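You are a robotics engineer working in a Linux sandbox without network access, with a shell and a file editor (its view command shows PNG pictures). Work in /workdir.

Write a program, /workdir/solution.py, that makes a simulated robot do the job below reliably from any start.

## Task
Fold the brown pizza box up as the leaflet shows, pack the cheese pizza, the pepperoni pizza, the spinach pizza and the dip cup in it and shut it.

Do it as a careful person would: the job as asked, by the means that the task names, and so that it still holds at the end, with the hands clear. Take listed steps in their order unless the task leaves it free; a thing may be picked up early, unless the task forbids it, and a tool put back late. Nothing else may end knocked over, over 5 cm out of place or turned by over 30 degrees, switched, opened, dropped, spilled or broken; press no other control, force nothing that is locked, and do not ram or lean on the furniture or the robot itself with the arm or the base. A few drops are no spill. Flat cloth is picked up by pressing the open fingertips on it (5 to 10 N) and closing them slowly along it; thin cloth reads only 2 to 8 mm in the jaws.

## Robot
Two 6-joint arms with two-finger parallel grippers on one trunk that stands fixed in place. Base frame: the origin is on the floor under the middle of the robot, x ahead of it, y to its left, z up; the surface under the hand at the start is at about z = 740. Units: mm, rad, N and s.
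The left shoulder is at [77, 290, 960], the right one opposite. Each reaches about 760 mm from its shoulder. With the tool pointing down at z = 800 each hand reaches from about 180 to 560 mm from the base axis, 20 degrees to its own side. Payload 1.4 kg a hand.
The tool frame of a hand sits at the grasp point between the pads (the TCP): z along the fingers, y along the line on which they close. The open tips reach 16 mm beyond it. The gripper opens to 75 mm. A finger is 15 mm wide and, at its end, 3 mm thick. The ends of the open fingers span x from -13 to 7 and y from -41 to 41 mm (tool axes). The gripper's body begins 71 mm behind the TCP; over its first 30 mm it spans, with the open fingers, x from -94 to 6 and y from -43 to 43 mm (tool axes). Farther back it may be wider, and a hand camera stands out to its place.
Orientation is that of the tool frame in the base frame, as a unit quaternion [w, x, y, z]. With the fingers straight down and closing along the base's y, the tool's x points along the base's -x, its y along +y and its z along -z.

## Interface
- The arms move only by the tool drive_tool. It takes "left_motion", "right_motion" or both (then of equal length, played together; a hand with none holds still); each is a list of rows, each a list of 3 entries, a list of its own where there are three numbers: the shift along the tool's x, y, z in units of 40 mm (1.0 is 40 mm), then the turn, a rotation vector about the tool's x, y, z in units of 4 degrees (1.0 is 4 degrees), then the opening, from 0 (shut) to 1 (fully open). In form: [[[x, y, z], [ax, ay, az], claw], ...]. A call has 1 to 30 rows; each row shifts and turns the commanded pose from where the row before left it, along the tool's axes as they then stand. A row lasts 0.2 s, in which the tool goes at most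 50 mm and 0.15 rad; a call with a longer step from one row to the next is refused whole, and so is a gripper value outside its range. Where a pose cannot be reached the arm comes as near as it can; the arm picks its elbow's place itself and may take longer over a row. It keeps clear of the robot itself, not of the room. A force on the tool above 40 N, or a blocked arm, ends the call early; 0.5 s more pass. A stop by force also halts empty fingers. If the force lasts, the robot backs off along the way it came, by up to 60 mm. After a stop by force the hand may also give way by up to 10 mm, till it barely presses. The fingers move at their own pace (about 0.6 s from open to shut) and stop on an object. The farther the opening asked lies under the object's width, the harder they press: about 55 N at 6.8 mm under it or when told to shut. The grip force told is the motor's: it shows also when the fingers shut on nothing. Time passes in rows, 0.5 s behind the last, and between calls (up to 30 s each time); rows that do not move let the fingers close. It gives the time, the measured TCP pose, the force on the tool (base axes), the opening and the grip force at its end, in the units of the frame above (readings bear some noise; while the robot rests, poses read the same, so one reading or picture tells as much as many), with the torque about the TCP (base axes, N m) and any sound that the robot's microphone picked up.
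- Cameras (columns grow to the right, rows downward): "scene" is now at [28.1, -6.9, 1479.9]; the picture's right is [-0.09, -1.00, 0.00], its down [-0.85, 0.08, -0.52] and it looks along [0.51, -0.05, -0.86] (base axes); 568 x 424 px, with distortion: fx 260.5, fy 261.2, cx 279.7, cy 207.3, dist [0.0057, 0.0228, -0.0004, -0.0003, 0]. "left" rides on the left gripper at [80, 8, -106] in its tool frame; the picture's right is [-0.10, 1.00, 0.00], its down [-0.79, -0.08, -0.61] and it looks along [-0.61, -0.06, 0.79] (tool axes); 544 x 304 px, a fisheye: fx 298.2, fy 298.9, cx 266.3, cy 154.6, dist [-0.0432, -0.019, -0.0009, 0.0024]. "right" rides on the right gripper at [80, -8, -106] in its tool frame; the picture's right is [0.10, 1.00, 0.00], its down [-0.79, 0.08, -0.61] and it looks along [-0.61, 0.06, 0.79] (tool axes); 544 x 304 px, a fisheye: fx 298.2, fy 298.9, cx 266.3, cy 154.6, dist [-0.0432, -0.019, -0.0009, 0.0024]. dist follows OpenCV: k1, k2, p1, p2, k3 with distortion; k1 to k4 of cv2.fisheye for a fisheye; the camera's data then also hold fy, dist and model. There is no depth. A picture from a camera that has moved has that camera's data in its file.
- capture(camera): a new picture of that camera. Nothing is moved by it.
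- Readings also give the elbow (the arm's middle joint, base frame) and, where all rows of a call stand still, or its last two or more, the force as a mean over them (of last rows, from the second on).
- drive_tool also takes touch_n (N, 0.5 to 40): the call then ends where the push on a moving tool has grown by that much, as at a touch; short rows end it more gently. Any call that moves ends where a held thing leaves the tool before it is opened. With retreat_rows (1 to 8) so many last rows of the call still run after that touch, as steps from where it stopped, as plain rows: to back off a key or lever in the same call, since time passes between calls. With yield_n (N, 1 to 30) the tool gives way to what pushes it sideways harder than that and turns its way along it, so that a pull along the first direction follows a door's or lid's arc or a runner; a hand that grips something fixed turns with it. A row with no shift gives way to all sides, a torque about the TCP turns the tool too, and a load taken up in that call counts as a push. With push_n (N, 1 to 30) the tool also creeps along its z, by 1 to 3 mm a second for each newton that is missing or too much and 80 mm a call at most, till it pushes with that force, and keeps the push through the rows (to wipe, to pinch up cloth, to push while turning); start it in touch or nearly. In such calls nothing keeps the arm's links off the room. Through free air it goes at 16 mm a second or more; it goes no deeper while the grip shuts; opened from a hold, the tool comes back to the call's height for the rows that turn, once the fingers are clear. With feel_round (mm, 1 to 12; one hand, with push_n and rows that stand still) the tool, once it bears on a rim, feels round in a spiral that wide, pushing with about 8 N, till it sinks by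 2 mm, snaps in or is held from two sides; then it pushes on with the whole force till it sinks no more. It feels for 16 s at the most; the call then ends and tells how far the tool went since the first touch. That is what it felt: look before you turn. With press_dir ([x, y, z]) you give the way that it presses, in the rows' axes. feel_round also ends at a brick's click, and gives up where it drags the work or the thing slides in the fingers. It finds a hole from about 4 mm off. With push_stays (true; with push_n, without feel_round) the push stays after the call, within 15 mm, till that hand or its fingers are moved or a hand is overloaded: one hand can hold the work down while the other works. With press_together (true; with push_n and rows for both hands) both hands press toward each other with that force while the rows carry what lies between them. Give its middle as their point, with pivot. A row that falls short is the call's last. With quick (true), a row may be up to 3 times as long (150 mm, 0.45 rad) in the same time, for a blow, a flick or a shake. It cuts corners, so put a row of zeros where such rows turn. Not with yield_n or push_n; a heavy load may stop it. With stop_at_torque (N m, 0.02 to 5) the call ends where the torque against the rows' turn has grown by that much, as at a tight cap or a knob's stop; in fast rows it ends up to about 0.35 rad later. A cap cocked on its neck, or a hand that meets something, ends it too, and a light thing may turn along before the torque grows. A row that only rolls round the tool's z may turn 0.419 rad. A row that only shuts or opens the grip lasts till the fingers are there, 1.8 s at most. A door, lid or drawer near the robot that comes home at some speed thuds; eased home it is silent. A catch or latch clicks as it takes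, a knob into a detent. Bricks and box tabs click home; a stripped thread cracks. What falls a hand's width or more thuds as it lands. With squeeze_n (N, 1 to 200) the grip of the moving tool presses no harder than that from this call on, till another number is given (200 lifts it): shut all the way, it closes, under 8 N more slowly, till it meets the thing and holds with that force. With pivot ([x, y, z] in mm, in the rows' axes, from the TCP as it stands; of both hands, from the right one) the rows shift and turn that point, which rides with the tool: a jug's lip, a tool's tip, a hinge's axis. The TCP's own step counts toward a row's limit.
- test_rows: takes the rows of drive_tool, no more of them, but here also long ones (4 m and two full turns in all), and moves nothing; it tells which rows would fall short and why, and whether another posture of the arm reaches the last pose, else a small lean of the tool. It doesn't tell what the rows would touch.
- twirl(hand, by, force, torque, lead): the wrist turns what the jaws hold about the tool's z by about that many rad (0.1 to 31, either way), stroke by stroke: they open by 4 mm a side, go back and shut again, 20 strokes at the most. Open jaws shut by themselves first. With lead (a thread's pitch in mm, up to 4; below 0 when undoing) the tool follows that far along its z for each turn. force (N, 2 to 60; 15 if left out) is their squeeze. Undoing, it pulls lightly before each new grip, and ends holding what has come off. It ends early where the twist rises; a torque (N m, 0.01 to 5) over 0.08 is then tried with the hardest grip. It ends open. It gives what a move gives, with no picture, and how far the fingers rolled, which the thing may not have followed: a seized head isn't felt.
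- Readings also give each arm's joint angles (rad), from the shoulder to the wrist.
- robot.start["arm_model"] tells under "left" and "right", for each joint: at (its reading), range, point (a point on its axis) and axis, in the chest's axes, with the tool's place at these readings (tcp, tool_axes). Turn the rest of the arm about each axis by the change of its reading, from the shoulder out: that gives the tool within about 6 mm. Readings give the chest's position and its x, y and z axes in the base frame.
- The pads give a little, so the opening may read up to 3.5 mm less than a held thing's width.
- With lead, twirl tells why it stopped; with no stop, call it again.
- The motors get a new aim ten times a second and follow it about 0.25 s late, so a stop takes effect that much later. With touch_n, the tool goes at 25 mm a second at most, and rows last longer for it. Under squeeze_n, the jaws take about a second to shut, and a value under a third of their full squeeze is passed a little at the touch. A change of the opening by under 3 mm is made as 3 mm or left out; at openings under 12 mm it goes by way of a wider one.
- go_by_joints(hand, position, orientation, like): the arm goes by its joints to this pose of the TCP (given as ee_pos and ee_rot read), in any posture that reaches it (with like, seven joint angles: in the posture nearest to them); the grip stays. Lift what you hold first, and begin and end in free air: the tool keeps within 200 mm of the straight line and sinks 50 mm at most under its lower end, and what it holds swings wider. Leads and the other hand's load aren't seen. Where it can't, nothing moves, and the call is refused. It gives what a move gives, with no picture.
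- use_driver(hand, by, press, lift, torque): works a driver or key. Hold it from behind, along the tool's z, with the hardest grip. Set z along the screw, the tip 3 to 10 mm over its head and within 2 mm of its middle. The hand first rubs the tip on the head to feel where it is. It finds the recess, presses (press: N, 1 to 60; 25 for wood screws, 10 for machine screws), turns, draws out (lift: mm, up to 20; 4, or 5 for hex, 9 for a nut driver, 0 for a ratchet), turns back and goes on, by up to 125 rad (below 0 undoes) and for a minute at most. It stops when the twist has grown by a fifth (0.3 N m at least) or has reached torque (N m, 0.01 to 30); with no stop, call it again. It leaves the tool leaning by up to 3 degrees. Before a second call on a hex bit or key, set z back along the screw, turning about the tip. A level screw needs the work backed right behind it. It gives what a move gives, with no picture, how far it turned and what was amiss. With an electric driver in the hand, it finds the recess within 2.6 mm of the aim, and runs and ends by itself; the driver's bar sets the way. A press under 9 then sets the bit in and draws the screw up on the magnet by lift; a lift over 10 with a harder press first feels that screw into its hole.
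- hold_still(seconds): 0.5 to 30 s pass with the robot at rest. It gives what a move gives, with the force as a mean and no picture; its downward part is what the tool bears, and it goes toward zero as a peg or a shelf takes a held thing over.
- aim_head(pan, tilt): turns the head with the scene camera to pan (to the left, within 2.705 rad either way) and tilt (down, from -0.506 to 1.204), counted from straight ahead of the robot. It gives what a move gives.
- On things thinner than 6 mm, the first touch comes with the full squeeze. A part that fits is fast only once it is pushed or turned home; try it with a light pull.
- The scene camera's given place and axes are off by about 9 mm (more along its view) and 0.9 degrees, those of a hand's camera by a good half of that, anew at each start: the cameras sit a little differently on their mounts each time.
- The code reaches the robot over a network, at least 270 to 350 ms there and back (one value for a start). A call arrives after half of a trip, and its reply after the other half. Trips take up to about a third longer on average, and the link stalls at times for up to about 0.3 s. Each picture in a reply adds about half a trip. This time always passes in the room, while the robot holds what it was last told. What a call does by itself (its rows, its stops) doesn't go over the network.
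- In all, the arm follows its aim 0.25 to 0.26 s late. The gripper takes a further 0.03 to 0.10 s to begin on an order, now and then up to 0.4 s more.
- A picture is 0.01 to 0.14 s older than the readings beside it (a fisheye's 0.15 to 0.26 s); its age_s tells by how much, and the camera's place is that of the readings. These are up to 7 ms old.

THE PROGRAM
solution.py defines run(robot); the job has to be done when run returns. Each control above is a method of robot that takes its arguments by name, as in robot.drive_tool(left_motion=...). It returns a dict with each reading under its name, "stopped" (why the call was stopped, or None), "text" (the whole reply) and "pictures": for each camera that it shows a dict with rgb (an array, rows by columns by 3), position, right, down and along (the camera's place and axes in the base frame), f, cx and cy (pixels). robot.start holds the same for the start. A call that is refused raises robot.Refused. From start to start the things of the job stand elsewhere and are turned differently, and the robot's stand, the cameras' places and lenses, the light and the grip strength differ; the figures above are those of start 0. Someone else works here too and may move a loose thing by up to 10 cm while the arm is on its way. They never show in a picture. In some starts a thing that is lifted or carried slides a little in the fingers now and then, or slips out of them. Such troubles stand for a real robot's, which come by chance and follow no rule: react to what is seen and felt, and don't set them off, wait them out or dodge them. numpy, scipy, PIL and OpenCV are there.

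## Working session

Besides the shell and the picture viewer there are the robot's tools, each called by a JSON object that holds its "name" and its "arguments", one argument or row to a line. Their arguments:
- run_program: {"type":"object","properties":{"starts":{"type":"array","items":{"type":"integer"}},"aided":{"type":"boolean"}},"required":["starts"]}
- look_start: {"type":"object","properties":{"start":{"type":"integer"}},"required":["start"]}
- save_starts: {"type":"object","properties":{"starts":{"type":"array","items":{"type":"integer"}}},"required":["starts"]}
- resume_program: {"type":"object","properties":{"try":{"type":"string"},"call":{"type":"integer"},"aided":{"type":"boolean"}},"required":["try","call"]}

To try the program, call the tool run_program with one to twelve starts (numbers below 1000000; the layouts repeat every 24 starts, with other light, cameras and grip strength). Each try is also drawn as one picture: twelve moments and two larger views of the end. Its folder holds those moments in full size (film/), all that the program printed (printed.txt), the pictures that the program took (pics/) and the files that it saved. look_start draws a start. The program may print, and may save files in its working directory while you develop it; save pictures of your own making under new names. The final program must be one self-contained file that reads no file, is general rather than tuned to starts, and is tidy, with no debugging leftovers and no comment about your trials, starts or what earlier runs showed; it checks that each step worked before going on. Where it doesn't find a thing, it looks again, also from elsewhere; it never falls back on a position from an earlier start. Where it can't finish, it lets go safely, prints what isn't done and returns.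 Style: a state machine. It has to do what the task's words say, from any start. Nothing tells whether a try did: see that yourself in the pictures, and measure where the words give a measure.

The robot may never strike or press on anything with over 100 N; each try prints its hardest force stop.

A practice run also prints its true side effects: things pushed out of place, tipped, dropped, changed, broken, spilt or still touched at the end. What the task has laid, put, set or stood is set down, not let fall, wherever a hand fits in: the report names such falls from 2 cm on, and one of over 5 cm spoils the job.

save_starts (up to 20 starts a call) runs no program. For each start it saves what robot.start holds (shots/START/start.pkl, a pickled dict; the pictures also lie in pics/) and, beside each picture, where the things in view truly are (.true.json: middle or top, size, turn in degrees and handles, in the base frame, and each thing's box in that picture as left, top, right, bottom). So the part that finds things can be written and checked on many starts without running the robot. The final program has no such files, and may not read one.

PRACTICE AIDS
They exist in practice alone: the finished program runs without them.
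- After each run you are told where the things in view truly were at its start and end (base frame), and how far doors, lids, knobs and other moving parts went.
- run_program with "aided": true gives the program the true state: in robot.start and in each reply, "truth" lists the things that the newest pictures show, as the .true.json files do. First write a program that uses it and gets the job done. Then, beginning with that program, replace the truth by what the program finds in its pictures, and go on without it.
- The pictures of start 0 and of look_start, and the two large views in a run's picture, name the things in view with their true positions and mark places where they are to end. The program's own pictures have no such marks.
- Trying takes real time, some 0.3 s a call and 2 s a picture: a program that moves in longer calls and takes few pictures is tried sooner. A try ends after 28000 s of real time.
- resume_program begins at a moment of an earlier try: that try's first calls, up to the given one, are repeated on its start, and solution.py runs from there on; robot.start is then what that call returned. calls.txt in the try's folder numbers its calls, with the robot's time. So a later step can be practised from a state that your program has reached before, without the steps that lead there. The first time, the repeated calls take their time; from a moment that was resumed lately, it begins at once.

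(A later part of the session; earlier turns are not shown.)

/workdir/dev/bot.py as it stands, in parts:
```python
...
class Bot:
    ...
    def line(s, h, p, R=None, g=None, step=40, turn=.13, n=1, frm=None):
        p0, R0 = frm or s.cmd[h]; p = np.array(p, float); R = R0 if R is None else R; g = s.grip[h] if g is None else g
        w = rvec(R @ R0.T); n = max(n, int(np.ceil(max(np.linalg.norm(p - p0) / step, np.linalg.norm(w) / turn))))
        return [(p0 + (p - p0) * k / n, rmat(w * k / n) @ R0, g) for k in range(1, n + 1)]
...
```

View /tmp/m.png

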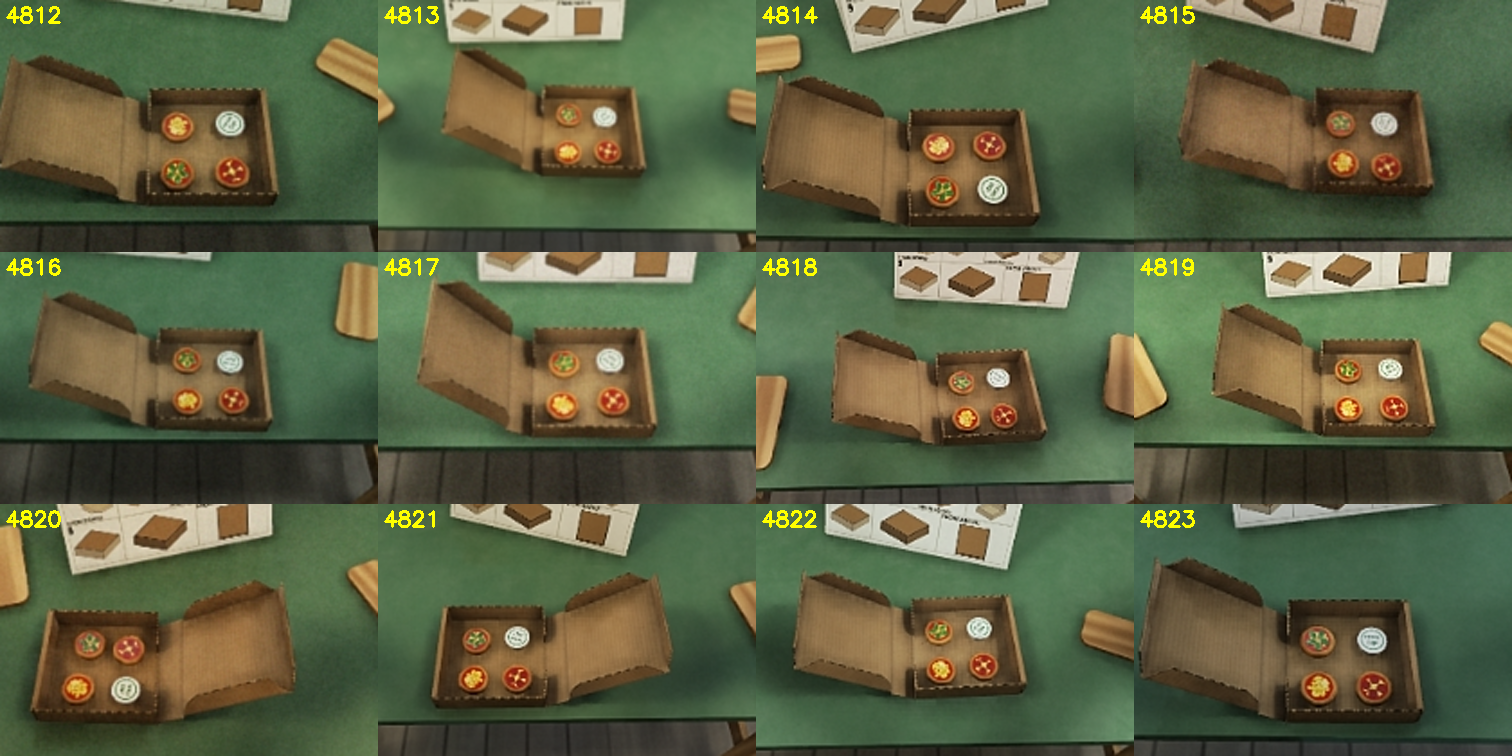

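View /tmp/fin0.png

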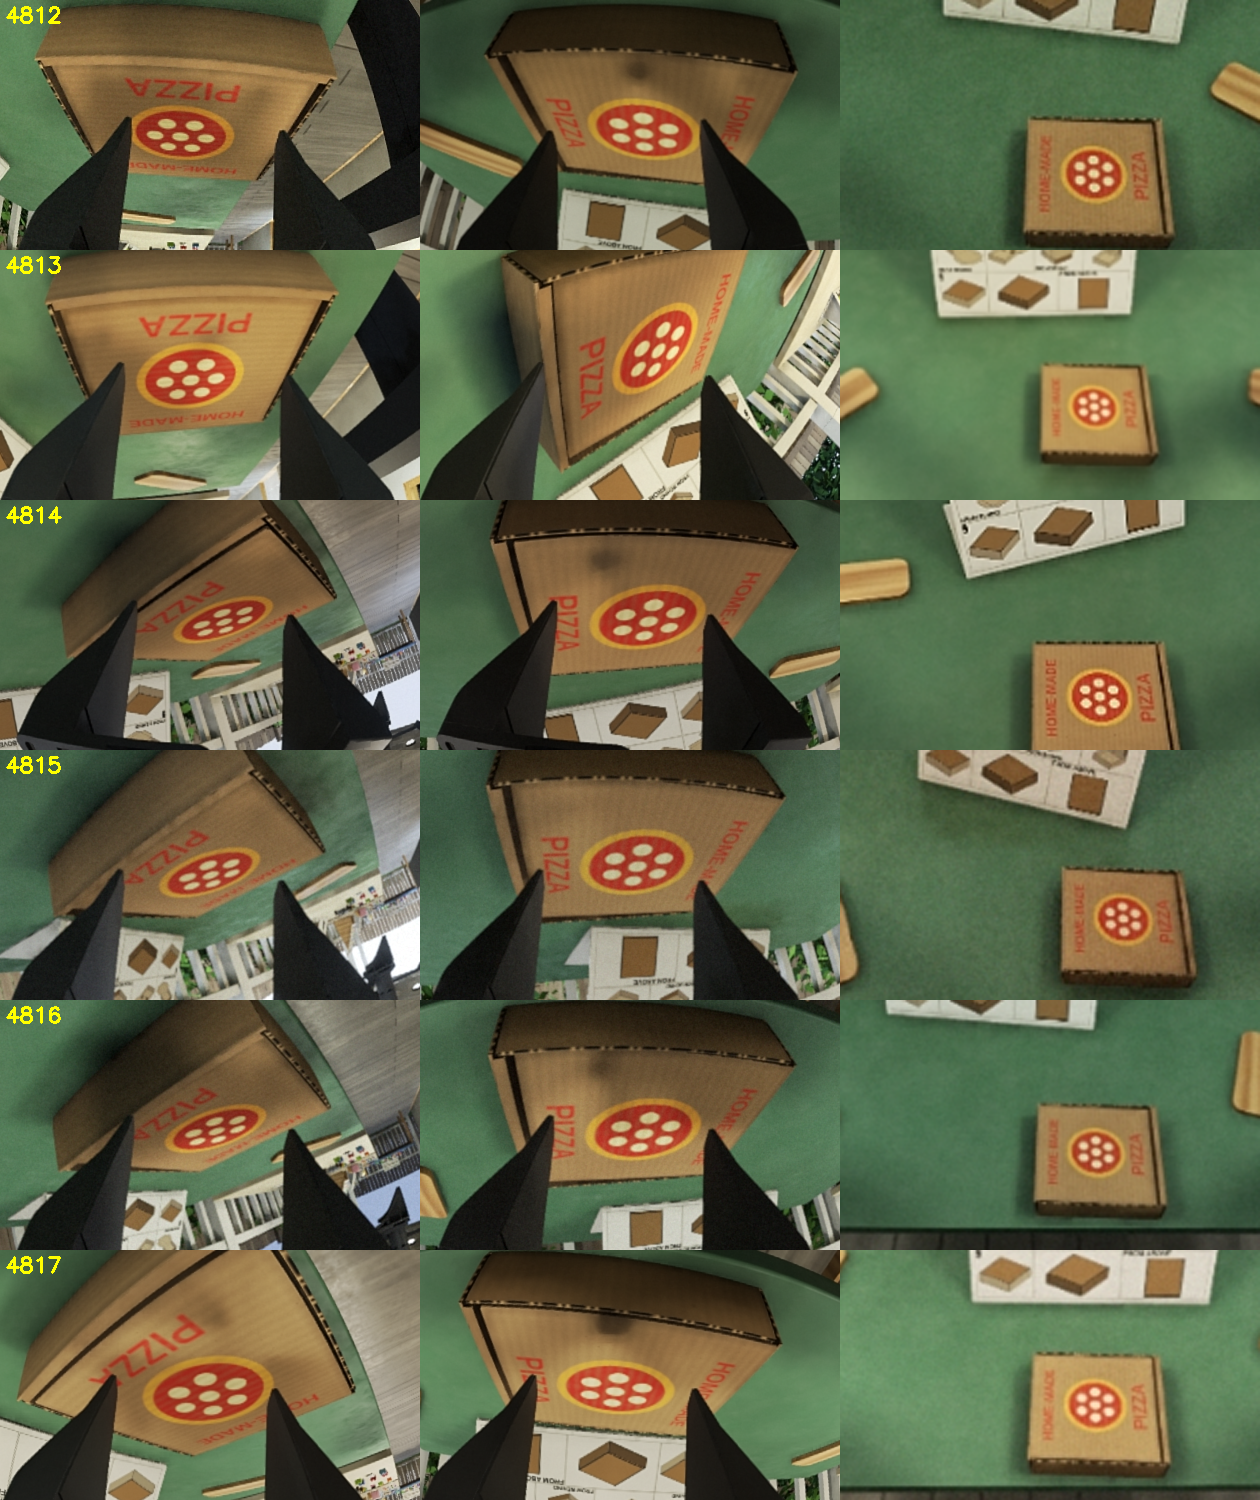

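View /tmp/fin1.png

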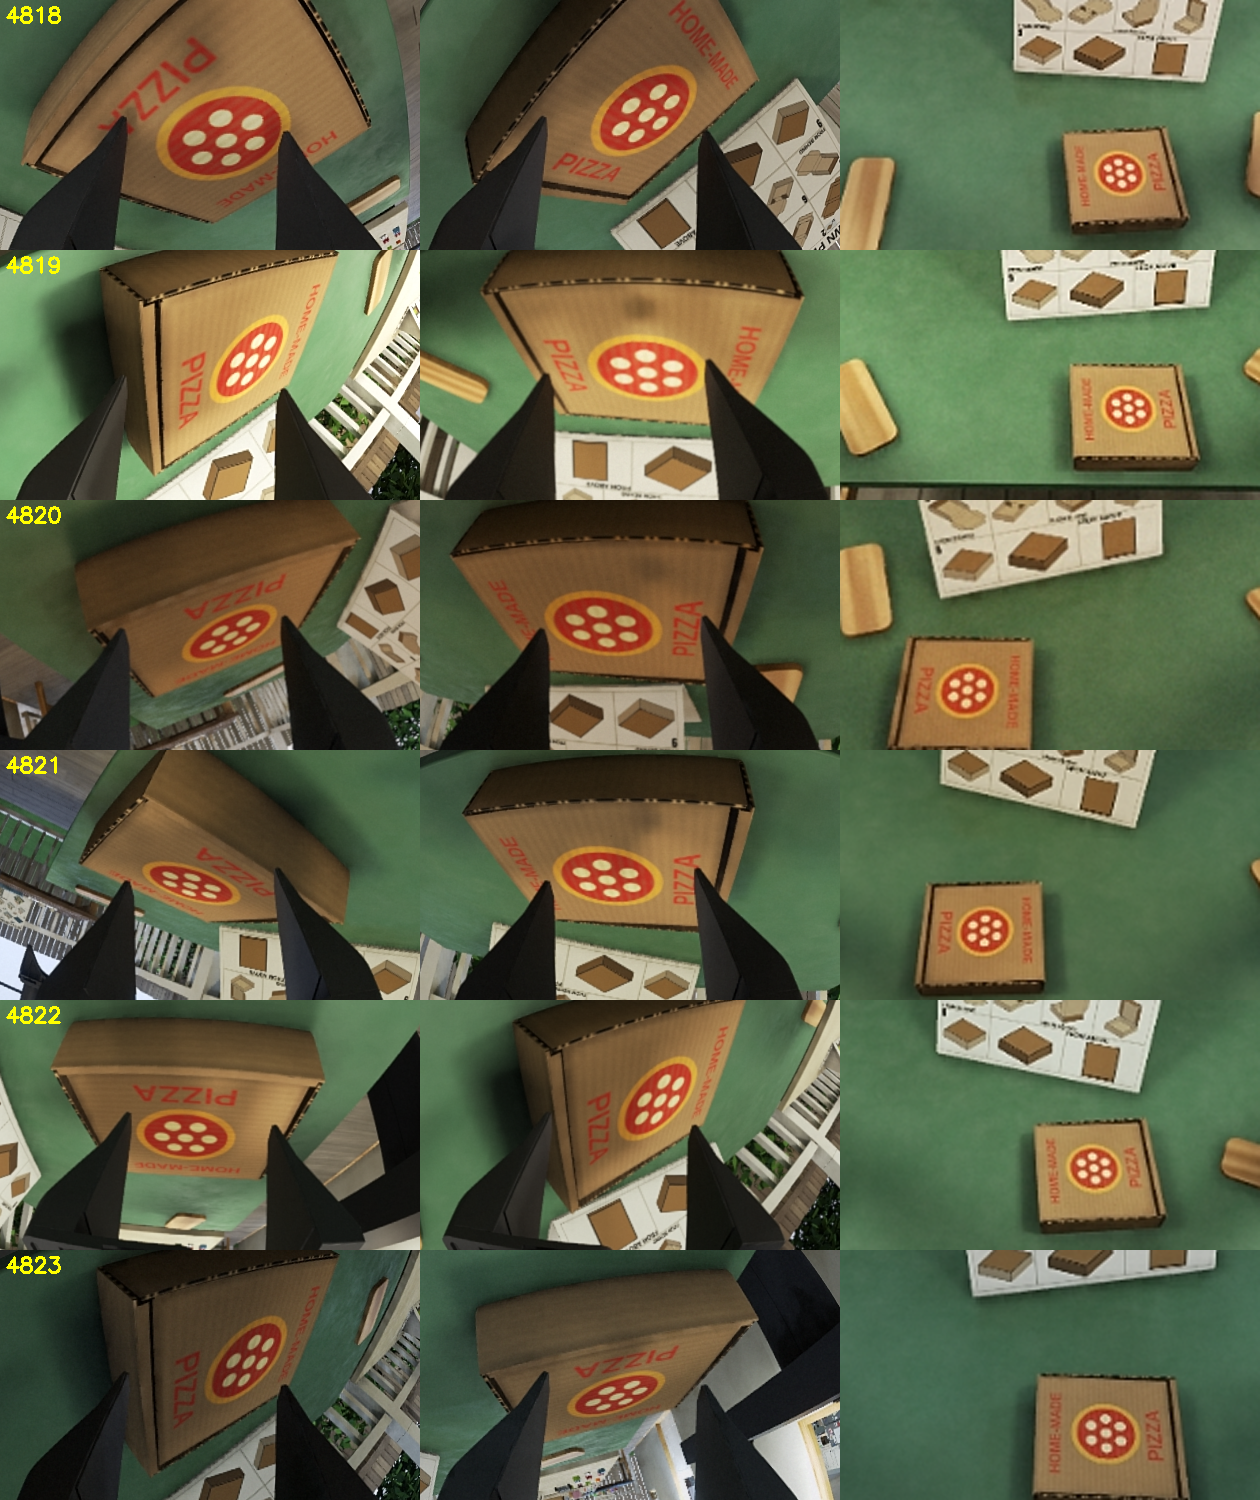

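```bash
cd /workdir && cat dev/pp.py; ls runs/106_start4817/pics | grep png | tail -42 | tr '\n' ' '; grep -n "def press" -A 22 src/f_hands.py src/e_rig.py; grep -n "def let_up" -A 12 src/*.py; grep -n "def stances" -A 28 src/*.py
```

```text
exec(open('/workdir/dev/off.py').read())
import sys,glob
ims=[]
for n in sys.argv[2:]:
    f=glob.glob(f'/workdir/runs/{sys.argv[1]}/pics/{int(n):03d}_*.png')[0]; im=cv2.imread(f)[...,::-1]
    if 'scene' in f: im=cv2.resize(im[110:330,30:424],(544,304),interpolation=cv2.INTER_CUBIC)
    im=im.copy(); cv2.putText(im,n,(5,20),0,.7,(255,255,0),2); ims.append(im)
tile(ims,2 if len(ims)<5 else 3)
689_scene.png 692_left.png 696_right.png 706_scene.png 722_scene.png 725_left.png 729_right.png 738_scene.png 749_scene.png 752_left.png 756_left.png 776_scene.png 779_left.png 782_left.png 792_scene.png 798_scene.png 801_right.png 804_right.png 814_scene.png 820_scene.png 821_scene.png 833_scene.png 834_scene.png 835_scene.png 847_scene.png 850_left.png 853_left.png 856_left.png 866_scene.png 872_scene.png 875_right.png 878_right.png 886_scene.png 892_scene.png 903_scene.png 923_scene.png 943_scene.png 949_scene.png 971_scene.png 974_left.png 978_right.png 982_scene.png src/f_hands.py:290:    def press(self, hand, aim, force):
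src/f_hands.py-291-        """Presses the shut fingertips on the card."""
src/f_hands.py-292-        self.travel(hand, aim.shifted(16 * Z))
src/f_hands.py-293-        if not self.land(hand, aim):
src/f_hands.py-294-            raise Trouble('nothing is felt under the fingertips')
src/f_hands.py-295-        self.move(hand, hand.aim.but(point=V(*hand.aim.point[:2], hand.now().point[2]), force=-Z * force), still=2)
src/f_hands.py-296-        self.bear_down(hand, force)
src/f_hands.py-297-
src/f_hands.py-298-    def bear_down(self, hand, force):
src/f_hands.py-299-        """Goes a little deeper till the hand presses down with about that force."""
src/f_hands.py-300-        for _ in range(3):
src/f_hands.py-301-            short = force - (hand.force[2] - hand.load()[2]) / 2
src/f_hands.py-302-            if short > 2.5:
src/f_hands.py-303-                self.move(hand, hand.aim.shifted(-Z * min(short / 2, 4)), speed=1.5, still=2)
src/f_hands.py-304-
src/f_hands.py-305-    def expect_box(self):
src/f_hands.py-306-        """Makes sure that nobody has moved the box since it was last looked at."""
src/f_hands.py-307-        if self.whereabouts(self.view(), [self.box], 130, 300):
src/f_hands.py-308-            raise Trouble('the box is not where it was')
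src/f_hands.py-309-
src/f_hands.py-310-    def whereabouts(self, view, guesses, span, margin=60):
src/f_hands.py-311-        """The box's rough place if a view shows it, by that margin, away from where it is thought to be, else None."""
src/f_hands.py-312-        plan = Plan(view)
src/f_hands.py:335:    def let_up(self, *hands):
src/f_hands.py-336-        """Ends a press without dragging the card."""
src/f_hands.py-337-        self.follow({hand: [hand.aim.shifted(4 * Z, force=0 * Z), hand.aim.shifted(30 * Z, force=0 * Z)] for hand in hands}, speed=9)
src/f_hands.py-338-
src/f_hands.py-339-    def bearing(self, stance, aims):
src/f_hands.py-340-        """The aims of a working hand and of the other, which presses the card down and bears against it.
src/f_hands.py-341-        The level part of each force is turned toward that other hand, so that the box does not swing round."""
src/f_hands.py-342-        pairs = []
src/f_hands.py-343-        for aim in aims:
src/f_hands.py-344-            level, toward = aim.force * [1, 1, 0], unit((stance.point - aim.point) * [1, 1, 0])
src/f_hands.py-345-            if not stance.grip and level @ toward > .8 * norm(level) > 0:
src/f_hands.py-346-                level = toward * (level @ level) / (level @ toward)
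src/f_hands.py-347-            pairs.append((aim.but(force=level + aim.force[2] * Z), stance.but(force=stance.force[2] * Z - .6 * level)))
src/f_hands.py:259:    def stances(self, hand, points, costs, obstacles, avoid=None, limit=50., grip=0.):
src/f_hands.py-260-        """The cost and the aim of the best way for the fingertips to stand on one of the points, clear of the obstacles
src/f_hands.py-261-        and of the other arm's balls to avoid. Open fingers both stand."""
src/f_hands.py-262-        level = abs(self.AXES[:, 2, 1]) * grip < .01
src/f_hands.py-263-        R, tilts = self.AXES[level], self.TILTS[level]
src/f_hands.py-264-        q = hand.joints(points[:, None], R, TIPS).reshape(-1, 6)
src/f_hands.py-265-        cost = (costs[:, None] + (tilts / 30) ** 2 + 1.5 * (tilts > 40)).ravel() + np.maximum(22 - slack(q), 0) / 8
src/f_hands.py-266-        order = np.argsort(cost)[:(slack(q) > 6).sum()]
src/f_hands.py-267-        best = limit, None
src/f_hands.py-268-        for part in np.array_split(order, len(order) // 200 + 1):
src/f_hands.py-269-            if not len(part) or cost[part[0]] > best[0]:
src/f_hands.py-270-                break
src/f_hands.py-271-            gaps = self.clearance(hand, q[part], grip, obstacles) + 2
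src/f_hands.py-272-            if avoid is not None:
src/f_hands.py-273-                gaps = np.minimum(gaps, gap(hand.balls(q[part], grip, GUARD), avoid) - 14)
src/f_hands.py-274-            total = cost[part] + np.where(gaps > 2, np.maximum(20 - gaps, 0) / 8, np.inf)
src/f_hands.py-275-            point, axes = divmod(part[total.argmin()], len(R))
src/f_hands.py-276-            best = min(best, (total.min(), Aim(points[point], R[axes], grip)), key=lambda pair: pair[0])
src/f_hands.py-277-        return best
src/f_hands.py-278-
src/f_hands.py-279-    def land(self, hand, aim, depth=15.):
src/f_hands.py-280-        """Comes down on the surface that lies about at the aim. Tells whether it is there."""
src/f_hands.py-281-        self.move(hand, aim.shifted(5 * Z), speed=10)
src/f_hands.py-282-        free = hand.force[2]
src/f_hands.py-283-        for down in np.arange(1, depth, 1.7):
src/f_hands.py-284-            self.move(hand, aim.shifted(-down * Z), speed=3)
src/f_hands.py-285-            if hand.force[2] > np.clip(free + 3, 4.5, 6):
src/f_hands.py-286-                self.felt(hand, aim.point[2] - .5)
src/f_hands.py-287-                return True
```

View /workdir/runs/106_start4817/film.png

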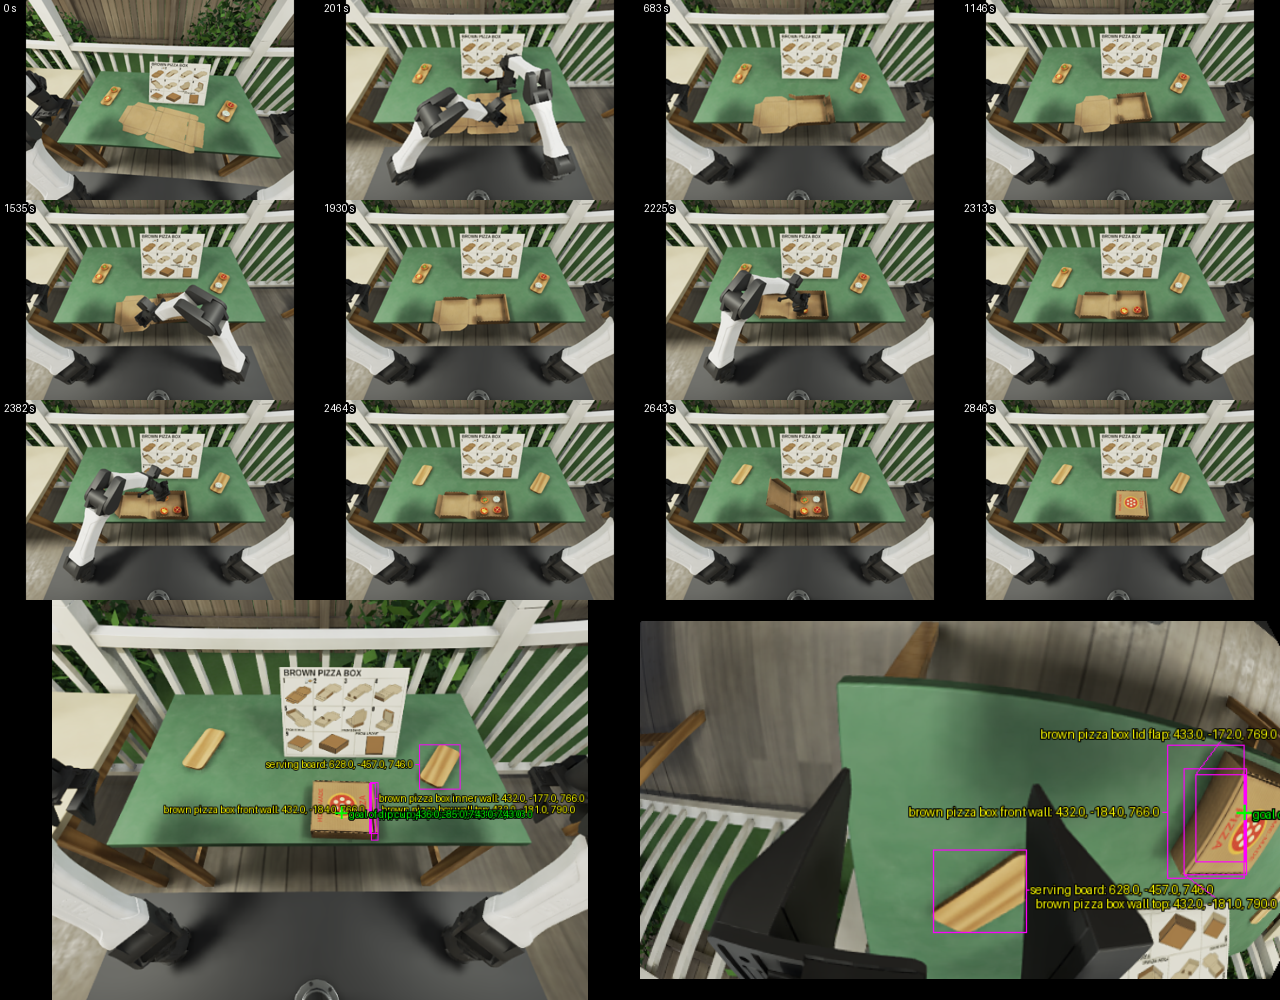

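```bash
cd /workdir && python3 - <<'Q'
import cv2,numpy as np
ims=[]
for n in (749,820,833,847,866,892,903,923,943,982):
    im=cv2.imread(f'runs/106_start4817/pics/{n:03d}_scene.png')[115:200,115:215]
    im=cv2.resize(im,None,fx=3,fy=3,interpolation=cv2.INTER_CUBIC); cv2.putText(im,str(n),(5,20),0,.7,(0,255,255),2)
    for k in range(0,300,30): cv2.line(im,(0,k),(8,k),(255,255,255),1); 
    cv2.line(im,(0,135),(300,135),(255,255,255),1)
    ims.append(im)
cv2.imwrite('/tmp/m.png',np.vstack([np.hstack(ims[:5]),np.hstack(ims[5:])]))
Q
sed -n 815,925p runs/106_start4817/calls.txt | awk '{printf "%s:%s:%s ",$1,$2,substr($4,1,4)}'; grep -n "def move" -B2 -A 14 src/e_rig.py src/f_hands.py; grep -n "def follow" -A 50 src/e_rig.py; grep -n "def command" -A 25 src/*.py
```

```text
815:2372.1:driv 816:2379.6:driv 817:2381.7:driv 818:2382.1:capt 819:2384.3:driv 820:2386.1:driv 821:2388.2:driv 822:2390.5:driv 823:2395.9:driv 824:2396.3:capt 825:2400.7:driv 826:2402.2:driv 827:2402.6:capt 828:2405.4:driv 829:2406.9:driv 830:2407.3:capt 831:2408.8:driv 832:2410.8:driv 833:2412.5:driv 834:2416.2:driv 835:2418.1:driv 836:2420.0:driv 837:2426.7:driv 838:2427.1:capt 839:2429.3:driv 840:2430.9:driv 841:2433.0:driv 842:2435.2:driv 843:2439.7:driv 844:2440.1:capt 845:2444.7:driv 846:2446.2:driv 847:2447.6:driv 848:2449.1:driv 849:2450.4:driv 850:2452.1:driv 851:2455.7:driv 852:2457.0:driv 853:2459.1:driv 854:2463.2:driv 855:2463.6:capt 856:2468.4:driv 857:2469.9:driv 858:2471.3:driv 859:2472.6:driv 860:2473.9:driv 861:2475.1:driv 862:2476.4:driv 863:2477.7:driv 864:2479.0:driv 865:2480.2:driv 866:2481.6:driv 867:2483.2:driv 868:2485.2:driv 869:2487.7:driv 870:2489.8:driv 871:2490.8:go_b 872:2493.4:driv 873:2497.3:driv 874:2498.4:go_b 875:2498.8:capt 876:2503.6:driv 877:2505.1:driv 878:2506.5:driv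 879:2507.8:driv 880:2509.0:driv 881:2510.3:driv 882:2511.6:driv 883:2512.8:driv 884:2514.1:driv 885:2515.3:driv 886:2516.6:driv 887:2518.3:driv 888:2520.3:driv 889:2522.8:driv 890:2524.8:driv 891:2525.9:go_b 892:2528.6:driv 893:2532.4:driv 894:2533.5:go_b 895:2533.9:capt 896:2540.2:driv 897:2541.7:driv 898:2543.1:driv 899:2544.4:driv 900:2546.5:driv 901:2546.9:capt 902:2550.9:driv 903:2554.1:driv 904:2558.4:driv 905:2565.3:driv 906:2569.2:driv 907:2576.1:driv 908:2578.5:driv 909:2585.5:driv 910:2589.9:driv 911:2596.9:driv 912:2599.8:driv 913:2606.7:driv 914:2608.7:driv 915:2612.0:driv 916:2613.7:driv 917:2615.4:driv 918:2626.3:hold 919:2631.8:driv 920:2635.9:driv 921:2638.4:driv 922:2643.1:driv 923:2643.4:capt 924:2650.8:driv 925:2652.3:driv src/e_rig.py-213-            hand.aim = aim
src/e_rig.py-214-
src/e_rig.py:215:    def move(self, hand, *aims, **options):
src/e_rig.py-216-        self.follow({hand: aims}, **options)
src/e_rig.py-217-
src/e_rig.py-218-    def wait(self, seconds):
src/e_rig.py-219-        self.note(self.robot.hold_still(seconds=seconds))
src/e_rig.py-220-
src/e_rig.py-221-    def obstacles(self, *boxes):
src/e_rig.py-222-        """Balls all over the box, as it stands or in each of these states, the boards and the things to be packed."""
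src/e_rig.py-223-        things = [thing.balls(foot + Z * thing.height / 2) for thing, foot in self.feet.items()]
src/e_rig.py-224-        return joined((self.boards + Z * BOARD / 3, BOARD * 2 / 3), *things, *(box.balls for box in boxes or [self.box] if box))
src/e_rig.py-225-
src/e_rig.py-226-    def before_leaflet(self, points):
src/e_rig.py-227-        return np.interp(points[..., 1], Plan.GRID[0, :, 1], self.leaflet) - points[..., 0]
src/e_rig.py-228-
src/e_rig.py-229-    def clearance(self, hand, q, grip, obstacles, least_slack=1):
202:    def follow(self, plans, speed=20., still=1, **options):
203-        """Takes each hand along straight lines through its aims; speed is in mm a row."""
204-        paths, last = {hand: [] for hand in plans}, {hand: hand.aim.by_tip(aims[0].tip) for hand, aims in plans.items()}
205-        for step in zip(*plans.values()):
206-            n = int(max(max(norm(b.point - a.point) / speed, norm(rotvec(a.R.T @ b.R)) / .12, norm(b.force - a.force) / 4)
207-                        for a, b in zip(last.values(), step)) - 1e-6) + 1
208-            for hand, goal in zip(plans, step):
209-                paths[hand] += [(hand.command(aim), aim.grip) for aim in last[hand].steps_to(goal, n)]
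210-                last[hand] = goal
211-        self.play(paths, still, **options)
212-        for hand, aim in last.items():
213-            hand.aim = aim
214-
215-    def move(self, hand, *aims, **options):
216-        self.follow({hand: aims}, **options)
217-
218-    def wait(self, seconds):
219-        self.note(self.robot.hold_still(seconds=seconds))
220-
221-    def obstacles(self, *boxes):
222-        """Balls all over the box, as it stands or in each of these states, the boards and the things to be packed."""
223-        things = [thing.balls(foot + Z * thing.height / 2) for thing, foot in self.feet.items()]
224-        return joined((self.boards + Z * BOARD / 3, BOARD * 2 / 3), *things, *(box.balls for box in boxes or [self.box] if box))
225-
226-    def before_leaflet(self, points):
227-        return np.interp(points[..., 1], Plan.GRID[0, :, 1], self.leaflet) - points[..., 0]
228-
229-    def clearance(self, hand, q, grip, obstacles, least_slack=1):
230-        """The least gap of the hand, but for its fingertips, to the robot's body, the table, the leaflet and the obstacles."""
231-        centres, radii = hull = hand.balls(q, grip, HULL)
232-        height = centres[..., 2] - TABLE
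233-        leaflet = np.maximum(self.before_leaflet(centres) + .2 * height, height - 300)
234-        gaps = np.minimum(body_gap(hand.arm.balls(q, grip, GUARD[:19])) - 8, (np.minimum(height, leaflet) - radii).min(-1))
235-        return np.where(slack(q) > least_slack, np.minimum(gaps, gap(hull, obstacles)), -999)
236-
237-    def rise(self, hand, aim, height, drift):
238-        """Joints on the way from an aim up to that height of the fingertips, and at last aside by the drift.
239-        The hand draws in where reach ends, and leans where the wrist's range does."""
240-        climb = max(height - aim.by_tip(TIPS).point[2], 0)
241-        inward, way, drawn = unit((hand.arm.base - aim.point) * [1, 1, 0]), [], 0
242-        for share in np.linspace(0, 1, int((climb + norm(drift)) / 20) + 2):
243-            point = aim.point + share * climb * Z + share ** 2 * drift
244-            while not (q := hand.joints(point + drawn * inward, aim.R, aim.tip))[2] > LOWEST[2] and drawn < 120:
245-                drawn += 2
246-            way.append(np.clip(q, LOWEST + .05 * share, HIGHEST - .05 * share))
247-        return np.array(way)
248-
249-    def room(self, hand, q, grip, obstacles):
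250-        """The least gap of the hand, with its fingertips and what they hold, to the obstacles and to the other arm."""
251-        other = self.other(hand)
252-        return np.min([self.clearance(hand, q, grip, obstacles, -3), gap(hand.ends(q, grip), obstacles) - 2,
src/e_rig.py:77:    def command(self, aim):
src/e_rig.py-78-        """The joints to ask for: beyond the aim by as much as they give way under its force."""
src/e_rig.py-79-        q = self.joints(aim.point, aim.R, aim.tip)
src/e_rig.py-80-        return q + aim.force @ self.arm.jacobian(q, aim.point)[:3] / 1000 / STIFFNESS
src/e_rig.py-81-
src/e_rig.py-82-    def load(self):
src/e_rig.py-83-        """The force that the steered point exerts, from how far the joints give way."""
src/e_rig.py-84-        friction = V(.5, 1.5, 1.2, .14, .12, .07)
src/e_rig.py-85-        levers = self.arm.jacobian(self.q, self.now(self.aim.tip).point)[:3].T / 1000
src/e_rig.py-86-        return np.linalg.lstsq(levers / friction[:, None], STIFFNESS * (self.sent - self.q) / friction, rcond=None)[0]
src/e_rig.py-87-
src/e_rig.py-88-    def balls(self, q, grip, table):
src/e_rig.py-89-        """The balls of GUARD, where the robot takes them to be, or those of another table, where they truly are."""
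src/e_rig.py-90-        grip = self.cargo.width / 75 if self.cargo else grip
src/e_rig.py-91-        if table is GUARD:
src/e_rig.py-92-            return self.arm.balls(q, grip, table)
src/e_rig.py-93-        centres, radii = self.arm.balls(q + np.radians(self.errors[:6]), grip, table)
src/e_rig.py-94-        return centres + self.errors[6:9], radii
src/e_rig.py-95-
src/e_rig.py-96-    def ends(self, q, grip):
src/e_rig.py-97-        """The balls of the fingertips and of what they hold."""
src/e_rig.py-98-        p, R = self.true_pose(q)
src/e_rig.py-99-        return joined(self.balls(q, grip, ENDS), *[self.cargo.balls(p + R @ PADS)] if self.cargo else [])
src/e_rig.py-100-
src/e_rig.py-101-    def sweep(self, aims):
src/e_rig.py-102-        """What the robot keeps clear for this hand through these aims."""
```

View /tmp/m.png

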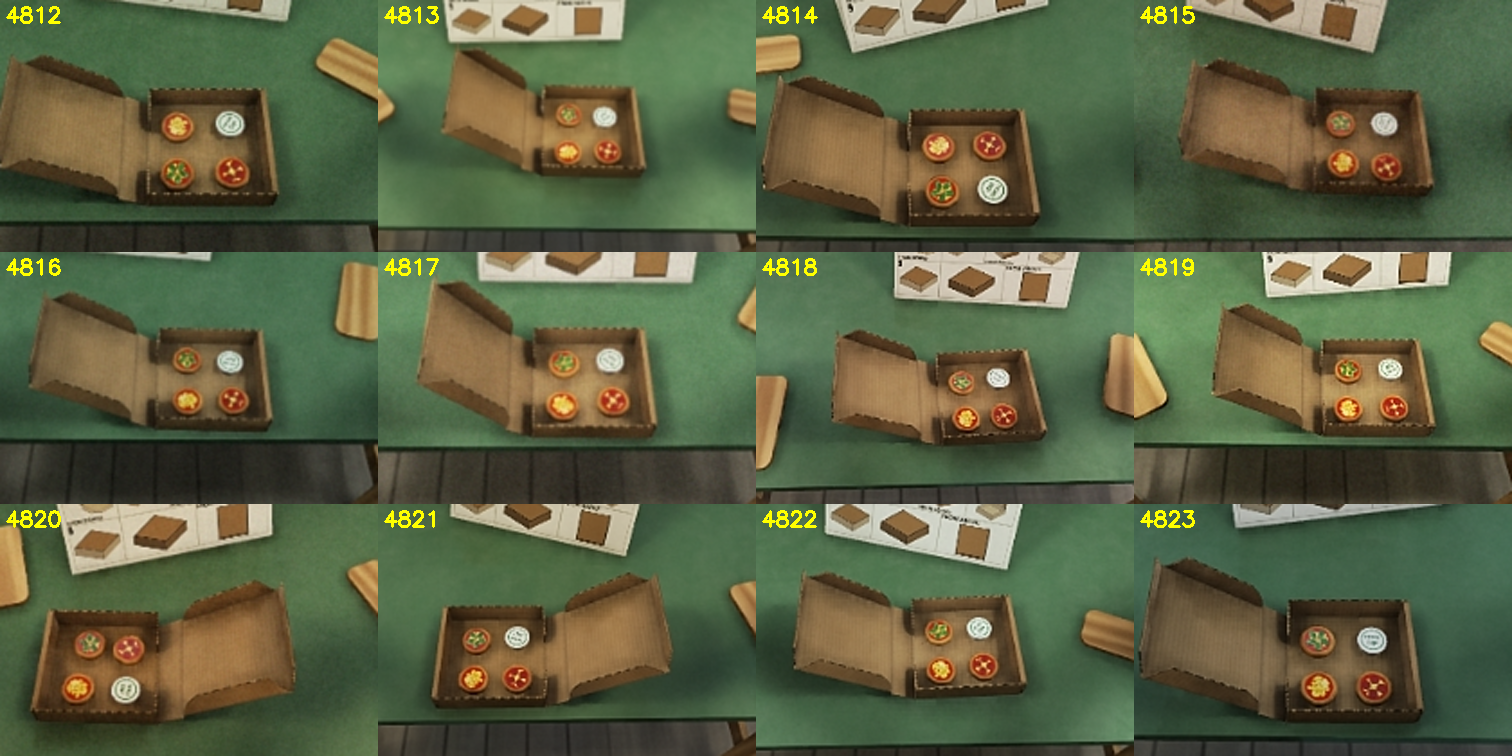

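```bash
cd /workdir && cat dev/b.sh; cat dev/ck.py | head -60; for d in runs/*_start*; do n=${d##*start}; n=${n%%[^0-9]*}; if [ $((n%24)) = 17 ]; then echo $d $(ls $d | grep -c ck) $(grep -o '#[0-9]* == \(pull_board\|put_board_back\|clear_board\)' $d/detail.txt 2>/dev/null| tr '\n' ' '); fi; done; grep -l "== clear_board\|== pull_board" runs/*/detail.txt
```

```text
#!/bin/bash
# b.sh [stop-before-state] [run-dir:call[:first-state] ...]
cd /workdir; cat src/[a-z]_*.py dev/hook.py ${EXP:+dev/$EXP.py} > solution.py
python3 - "$@" >> solution.py <<'P'
import sys,base64,glob,os,zlib,re
print('MOST =',os.environ.get('MOST',999)); print('PEEK =',os.environ.get('PEEK',0)); print('CHEAT =',os.environ.get('CHEAT',0)); print('EXTRA =',os.environ.get('EXTRA',0))
a=sys.argv[1:] or ['']
print(f'LAST = {a[0]!r}; RESUMES = {{}}')
for r in a[1:]:
    run,n,first=(r.split(':')+[''])[:3]
    t=float(re.search(rf'^{n} ([\d.]+) s',open(f'/workdir/runs/{run}/calls.txt').read(),re.M)[1])
    print(f'RESUMES[{t}] = ({int(n)}, {base64.b64encode(zlib.compress(open(f"/workdir/runs/{run}/ck{int(n):04d}.pkl","rb").read()))!r}, {first!r})')
P
python3 -c "compile(open('/workdir/solution.py').read(),'s','exec')"
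exec(open('/workdir/dev/off.py').read())
import io
def thing_named(n): return next(t for t in THINGS if t.name == n)
def ck(run,n):
    class Un(pickle.Unpickler):
        def persistent_load(s,k): return None if k=='robot' else globals()[k[1]]
    return Un(open(glob.glob(f'/workdir/runs/{run}/ck{int(n):04d}.pkl')[0],'rb')).load()
def true_name(n, side):
    n = n[16:].replace('lid wing', 'wing').replace('lid flap', 'flap')
    for a, b in (('left ', 'near '), ('right ', 'far '))  if side > 0 else (('left ', 'far '), ('right ', 'near ')):
        if n.startswith(a): return b + n[len(a):]
    return n
def angles(job,T): return {true_name(k,job.rig.box.lid_side):round(t['now']) for k,t in T.items() if 'now' in t}
runs/090_start17 34 #635 == pull_board #650 == pull_board #747 == put_board_back #760 == put_board_back
runs/093_start2417 0
runs/106_start4817 0
runs/090_start17/detail.txt
runs/092_start1220/detail.txt
```

```bash
cd /workdir && cat dev/hook.py | head -120; grep "==" runs/090_start17/detail.txt | tail -32 | tr '\n' ';'; ls runs/090_start17 | grep ck | tr '\n' ' '; grep "==" runs/092_start1220/detail.txt | tail -24 | tr '\n' ';';  ls runs/092_start1220 | grep ck | tr '\n' ' '
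```

```text
# ---- development only
import pickle, base64, sys, traceback
np.set_printoptions(precision=1, suppress=True, linewidth=200)
TRUE = {}
def true_name(n, side):
    n = n[16:].replace('lid wing', 'wing').replace('lid flap', 'flap')
    for a, b in (('left ', 'near '), ('right ', 'far '))  if side > 0 else (('left ', 'far '), ('right ', 'near ')):
        if n.startswith(a): return b + n[len(a):]
    return n
class Spy:
    def __init__(s, robot, n): s.r = robot; s.start = robot.start; s.n = n; s.Refused = robot.Refused; s.last = robot.start; s.clock = s._c = robot.start['clock']; s.take(robot.start); s.log = open('detail.txt', 'a')
    def take(s, r):
        for t in r.get('truth', []): TRUE[t['name']] = dict(t, call=s.n)
    def __getattr__(s, name):
        def call(**kw):
            r = getattr(s.r, name)(**kw); s.n += 1; s.take(r); s.last = r; s.clock = r.get('clock', getattr(s, '_c', 0)); s._c = s.clock
            for l in r.get('text', '').split('\n'):
                if 'leant' in l or l.startswith('heard'): print(f'#{s.n}', l)
            return r
        if name.startswith('_'): raise AttributeError(name)
        return call
def true_angles(job, fresh=True):
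    return {true_name(n, job.rig.box.lid_side): t['now'] for n, t in TRUE.items() if 'now' in t and (not fresh or t['call'] == job.rig.robot.n)}
def true_pose(job):
    t = TRUE['brown pizza box']; return V(*t['centre'][:2], t['yaw'] if job.rig.box.lid_side > 0 else t['yaw'] % 360 - 180)
JOB = None
def log(*a): print(f'#{JOB.rig.robot.n}', *a, file=JOB.rig.robot.log, flush=True)
def say(*a):
    log(*a)
    if a[0] not in QUIET: print(*a)
QUIET = ('stroke', 'over', 'press', 'beside', 'tuck', 'down', 'rub', 'free', 'seen', 'goes on after', 'whereabouts', 'place', 'team', 'disc', 'disc green', 'slope', 'width', 'transfer', 'moved px', 'drift', 'upright', '')
def tell(hand, tag=''):
    b = JOB.rig.box; now = hand.now(hand.aim.tip)
    say(tag, hand.name[0], 'tip', (now.point - b.centre) @ b.axes, 'off', (now.point - hand.aim.point) @ b.axes, 'load', hand.load() @ b.axes, 'F', hand.force, 'w', hand.width)
def show(tag=''):
    if not TRUE: return
    new = {k: round(v) for k, v in true_angles(JOB).items() if abs(v - SHOWN.get(k, 0)) > 1.5}; SHOWN.update(new)
    say(tag, 'TRUE', true_pose(JOB), TRUE['brown pizza box']['tilt'], new)
SHOWN = {}
def peek(hand, tag, level=1):
    if TRUE and PEEK > level: JOB.rig.view(hand); show(tag)
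def truly(thing): return V(*TRUE[thing.name]['centre']) - Z * thing.height / 2 if thing.name in TRUE else ''
def vdump(v): return dict(p=v.p, R=v.R, rgb=v.rgb, f=v.f, c=v.c, dist=v.dist, fisheye=v.fisheye, share=v.share)
def measured(job, free, views):
    rig = job.rig; since = rig.robot.n - 9; got = dict(rig.box.angles); guesses = [rig.box]
    if not TRUE: say('got', *(round(got[n]) for n in free))
    truth = lambda: {true_name(n, rig.box.lid_side): t['now'] for n, t in TRUE.items() if 'now' in t and t['call'] >= since}
    T = truth()
    if TRUE: say('got', *(f'{round(got[n])}/{round(T.get(n, -99))}' for n in free)); show('')
    pickle.dump(dict(views=[vdump(v) for v in views], free=free, creases=job.fold.creases, outcomes=rig.outcomes, true=T, stale=true_angles(job, False), got=got, edge=rig.table_edge, leaflet=rig.leaflet,
                     box=(*rig.box.centre[:2], rig.box.yaw, rig.box.lid_side, got), seen=(*guesses[0].centre[:2], guesses[0].yaw, guesses[0].lid_side, guesses[0].angles)), open(f'insp{rig.robot.n:04d}.pkl', 'wb'))
    if CHEAT: rig.box = rig.box.folded({n: a for n, a in T.items() if n in free})
_view = Rig.view
def view_hook(self, hand=None):
    v = _view(self, hand)
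    if JOB.rig.box is not None:
        pickle.dump(dict(p=v.p, R=v.R, depends=v.depends, noise=v.noise, doubt=self.doubt, box=dict(centre=self.box.centre, yaw=self.box.yaw, lid_side=self.box.lid_side, angles=self.box.angles), true=true_angles(JOB, False) if TRUE else None, fresh=true_angles(JOB) if TRUE else None,
                         pose=true_pose(JOB) if TRUE else None, rgb=v.rgb, f=v.f, c=v.c, dist=v.dist, fisheye=v.fisheye), open(f'view{self.robot.n:04d}.pkl', 'wb'))
    return v
Rig.view = view_hook
_fit = Rig.fit
def fit_hook(self, view, *a, **k):
    ok = _fit(self, view, *a, **k); b = self.box
    log('fit', 'hand' if view.fisheye else 'scene', f'{view.share:.2f}', V(*b.centre[:2], b.yaw), 'err', V(*b.centre[:2], b.yaw) - true_pose(JOB) if 'brown pizza box' in TRUE else '')
    return ok
Rig.fit = fit_hook
_follow = Rig.follow
def follow_hook(self, plans, *a, **k):
    try: _follow(self, plans, *a, **k)
    finally:
        who = sys._getframe(1); who = who.f_back if who.f_code.co_name in ('move', 'work') else who
        for hand in plans:
            b = self.box; now = hand.now(hand.aim.tip)
            print(f'#{self.robot.n}', who.f_code.co_name, hand.name[0], 'aim', (hand.aim.point - b.centre) @ b.axes, 'off', (now.point - hand.aim.point) @ b.axes, 'f', hand.aim.force @ b.axes, 'load', hand.load() @ b.axes, 'F', hand.force @ b.axes, 'w', hand.width, self.robot.last.get('heard', ''), *[l for l in self.robot.last['text'].split('\n') if 'leant' in l], file=self.robot.log, flush=True)
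Rig.follow = follow_hook
def thing_named(n): return next(t for t in THINGS if t.name == n)
class Pk(pickle.Pickler):
    def reducer_override(s, o):
        if isinstance(o, View): return object.__new__, (View,), dict(f=o.f, c=o.c, dist=o.dist, fisheye=o.fisheye, rgb=o.rgb[..., :0].copy(), hidden=o.hidden.astype(np.uint8))
        return (thing_named, (o.name,)) if isinstance(o, Thing) else NotImplemented
    def persistent_id(s, o): return ('cls', 'thing_named') if o is thing_named else 'robot' if isinstance(o, Spy) else ('cls', o.__name__) if isinstance(o, type) and globals().get(o.__name__) is o and o.__name__ != 'Rotation' else None
def run(robot):
    global JOB
    import io
    if RESUMES and robot.start['clock'] > 1:
        RESUME = RESUMES[min(RESUMES, key=lambda t: abs(t - robot.start['clock']))]; FIRST = RESUME[2]
        class Un(pickle.Unpickler):
            def persistent_load(s, k): return spy if k == 'robot' else globals()[k[1]]
        spy = Spy(robot, RESUME[0]); JOB, state, old = Un(io.BytesIO(__import__('zlib').decompress(base64.b64decode(RESUME[1])))).load(); TRUE.update({k: v for k, v in old.items() if k not in TRUE}); state = FIRST or state; JOB.__dict__.setdefault('pulls', []); JOB.__dict__.setdefault('raised', False); [JOB.rig.__dict__.setdefault(*kv) for kv in dict(failures=0, chance=np.random.default_rng(0)).items()]
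    else:
        spy = Spy(robot, 0); JOB = Job(spy); state = 'survey'
    count = 0
    while state and state != LAST and (count := count + 1) <= MOST:
        try: state = JOB.step(state)
        except Exception: traceback.print_exc(limit=-3, file=sys.stdout); return
        if state not in ('inspect', 'choose'): Pk(open(f'ck{spy.n:04d}.pkl', 'wb')).dump((JOB, state, TRUE)); log(f'== {state if state != "make_fold" else JOB.fold.plan[5:]} t={spy.clock:.0f}'); print(f'[{spy.n} {state if state != "make_fold" else JOB.fold.plan[5:]}]', end=' ')
#141 == ear t=402;#171 == ear t=510;#201 == front t=616;#236 == tuck t=730;#268 == ear t=819;#297 == ear t=920;#326 == wing t=1017;#356 == wing t=1104;#384 == wing t=1189;#421 == wing t=1285;#458 == wing t=1388;#501 == wing t=1513;#533 == flap t=1618;#571 == shift t=1719;#591 == pack t=1765;#613 == pack t=1815;#635 == pack t=1862;#635 == pull_board t=1862;#650 == pack t=1892;#650 == pull_board t=1892;#663 == shift t=1917;#686 == pack t=1964;#727 == pack t=2072;#747 == put_board_back t=2116;#760 == put_board_back t=2141;#775 == lid t=2171;#811 == lid t=2303;#843 == lid t=2414;#875 == lid t=2525;#905 == lid t=2634;#936 == give_up t=2744;#942 == None t=2758;ck0006.pkl ck0048.pkl ck0070.pkl ck0111.pkl ck0141.pkl ck0171.pkl ck0201.pkl ck0236.pkl ck0268.pkl ck0297.pkl ck0326.pkl ck0356.pkl ck0384.pkl ck0421.pkl ck0458.pkl ck0501.pkl ck0533.pkl ck0571.pkl ck0591.pkl ck0613.pkl ck0635.pkl ck0650.pkl ck0663.pkl ck0686.pkl ck0727.pkl ck0747.pkl ck0760.pkl ck0775.pkl ck0811.pkl ck0843.pkl ck0875.pkl ck0905.pkl ck0936.pkl ck0942.pkl #651 == clear_board t=0;#667 == pack t=1965;#692 == pack t=2022;#713 == put_board_back t=2072;#727 == lid t=2099;#763 == shut t=2239;ck0651.pkl ck0667.pkl ck0692.pkl ck0713.pkl ck0727.pkl ck0763.pkl 
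```

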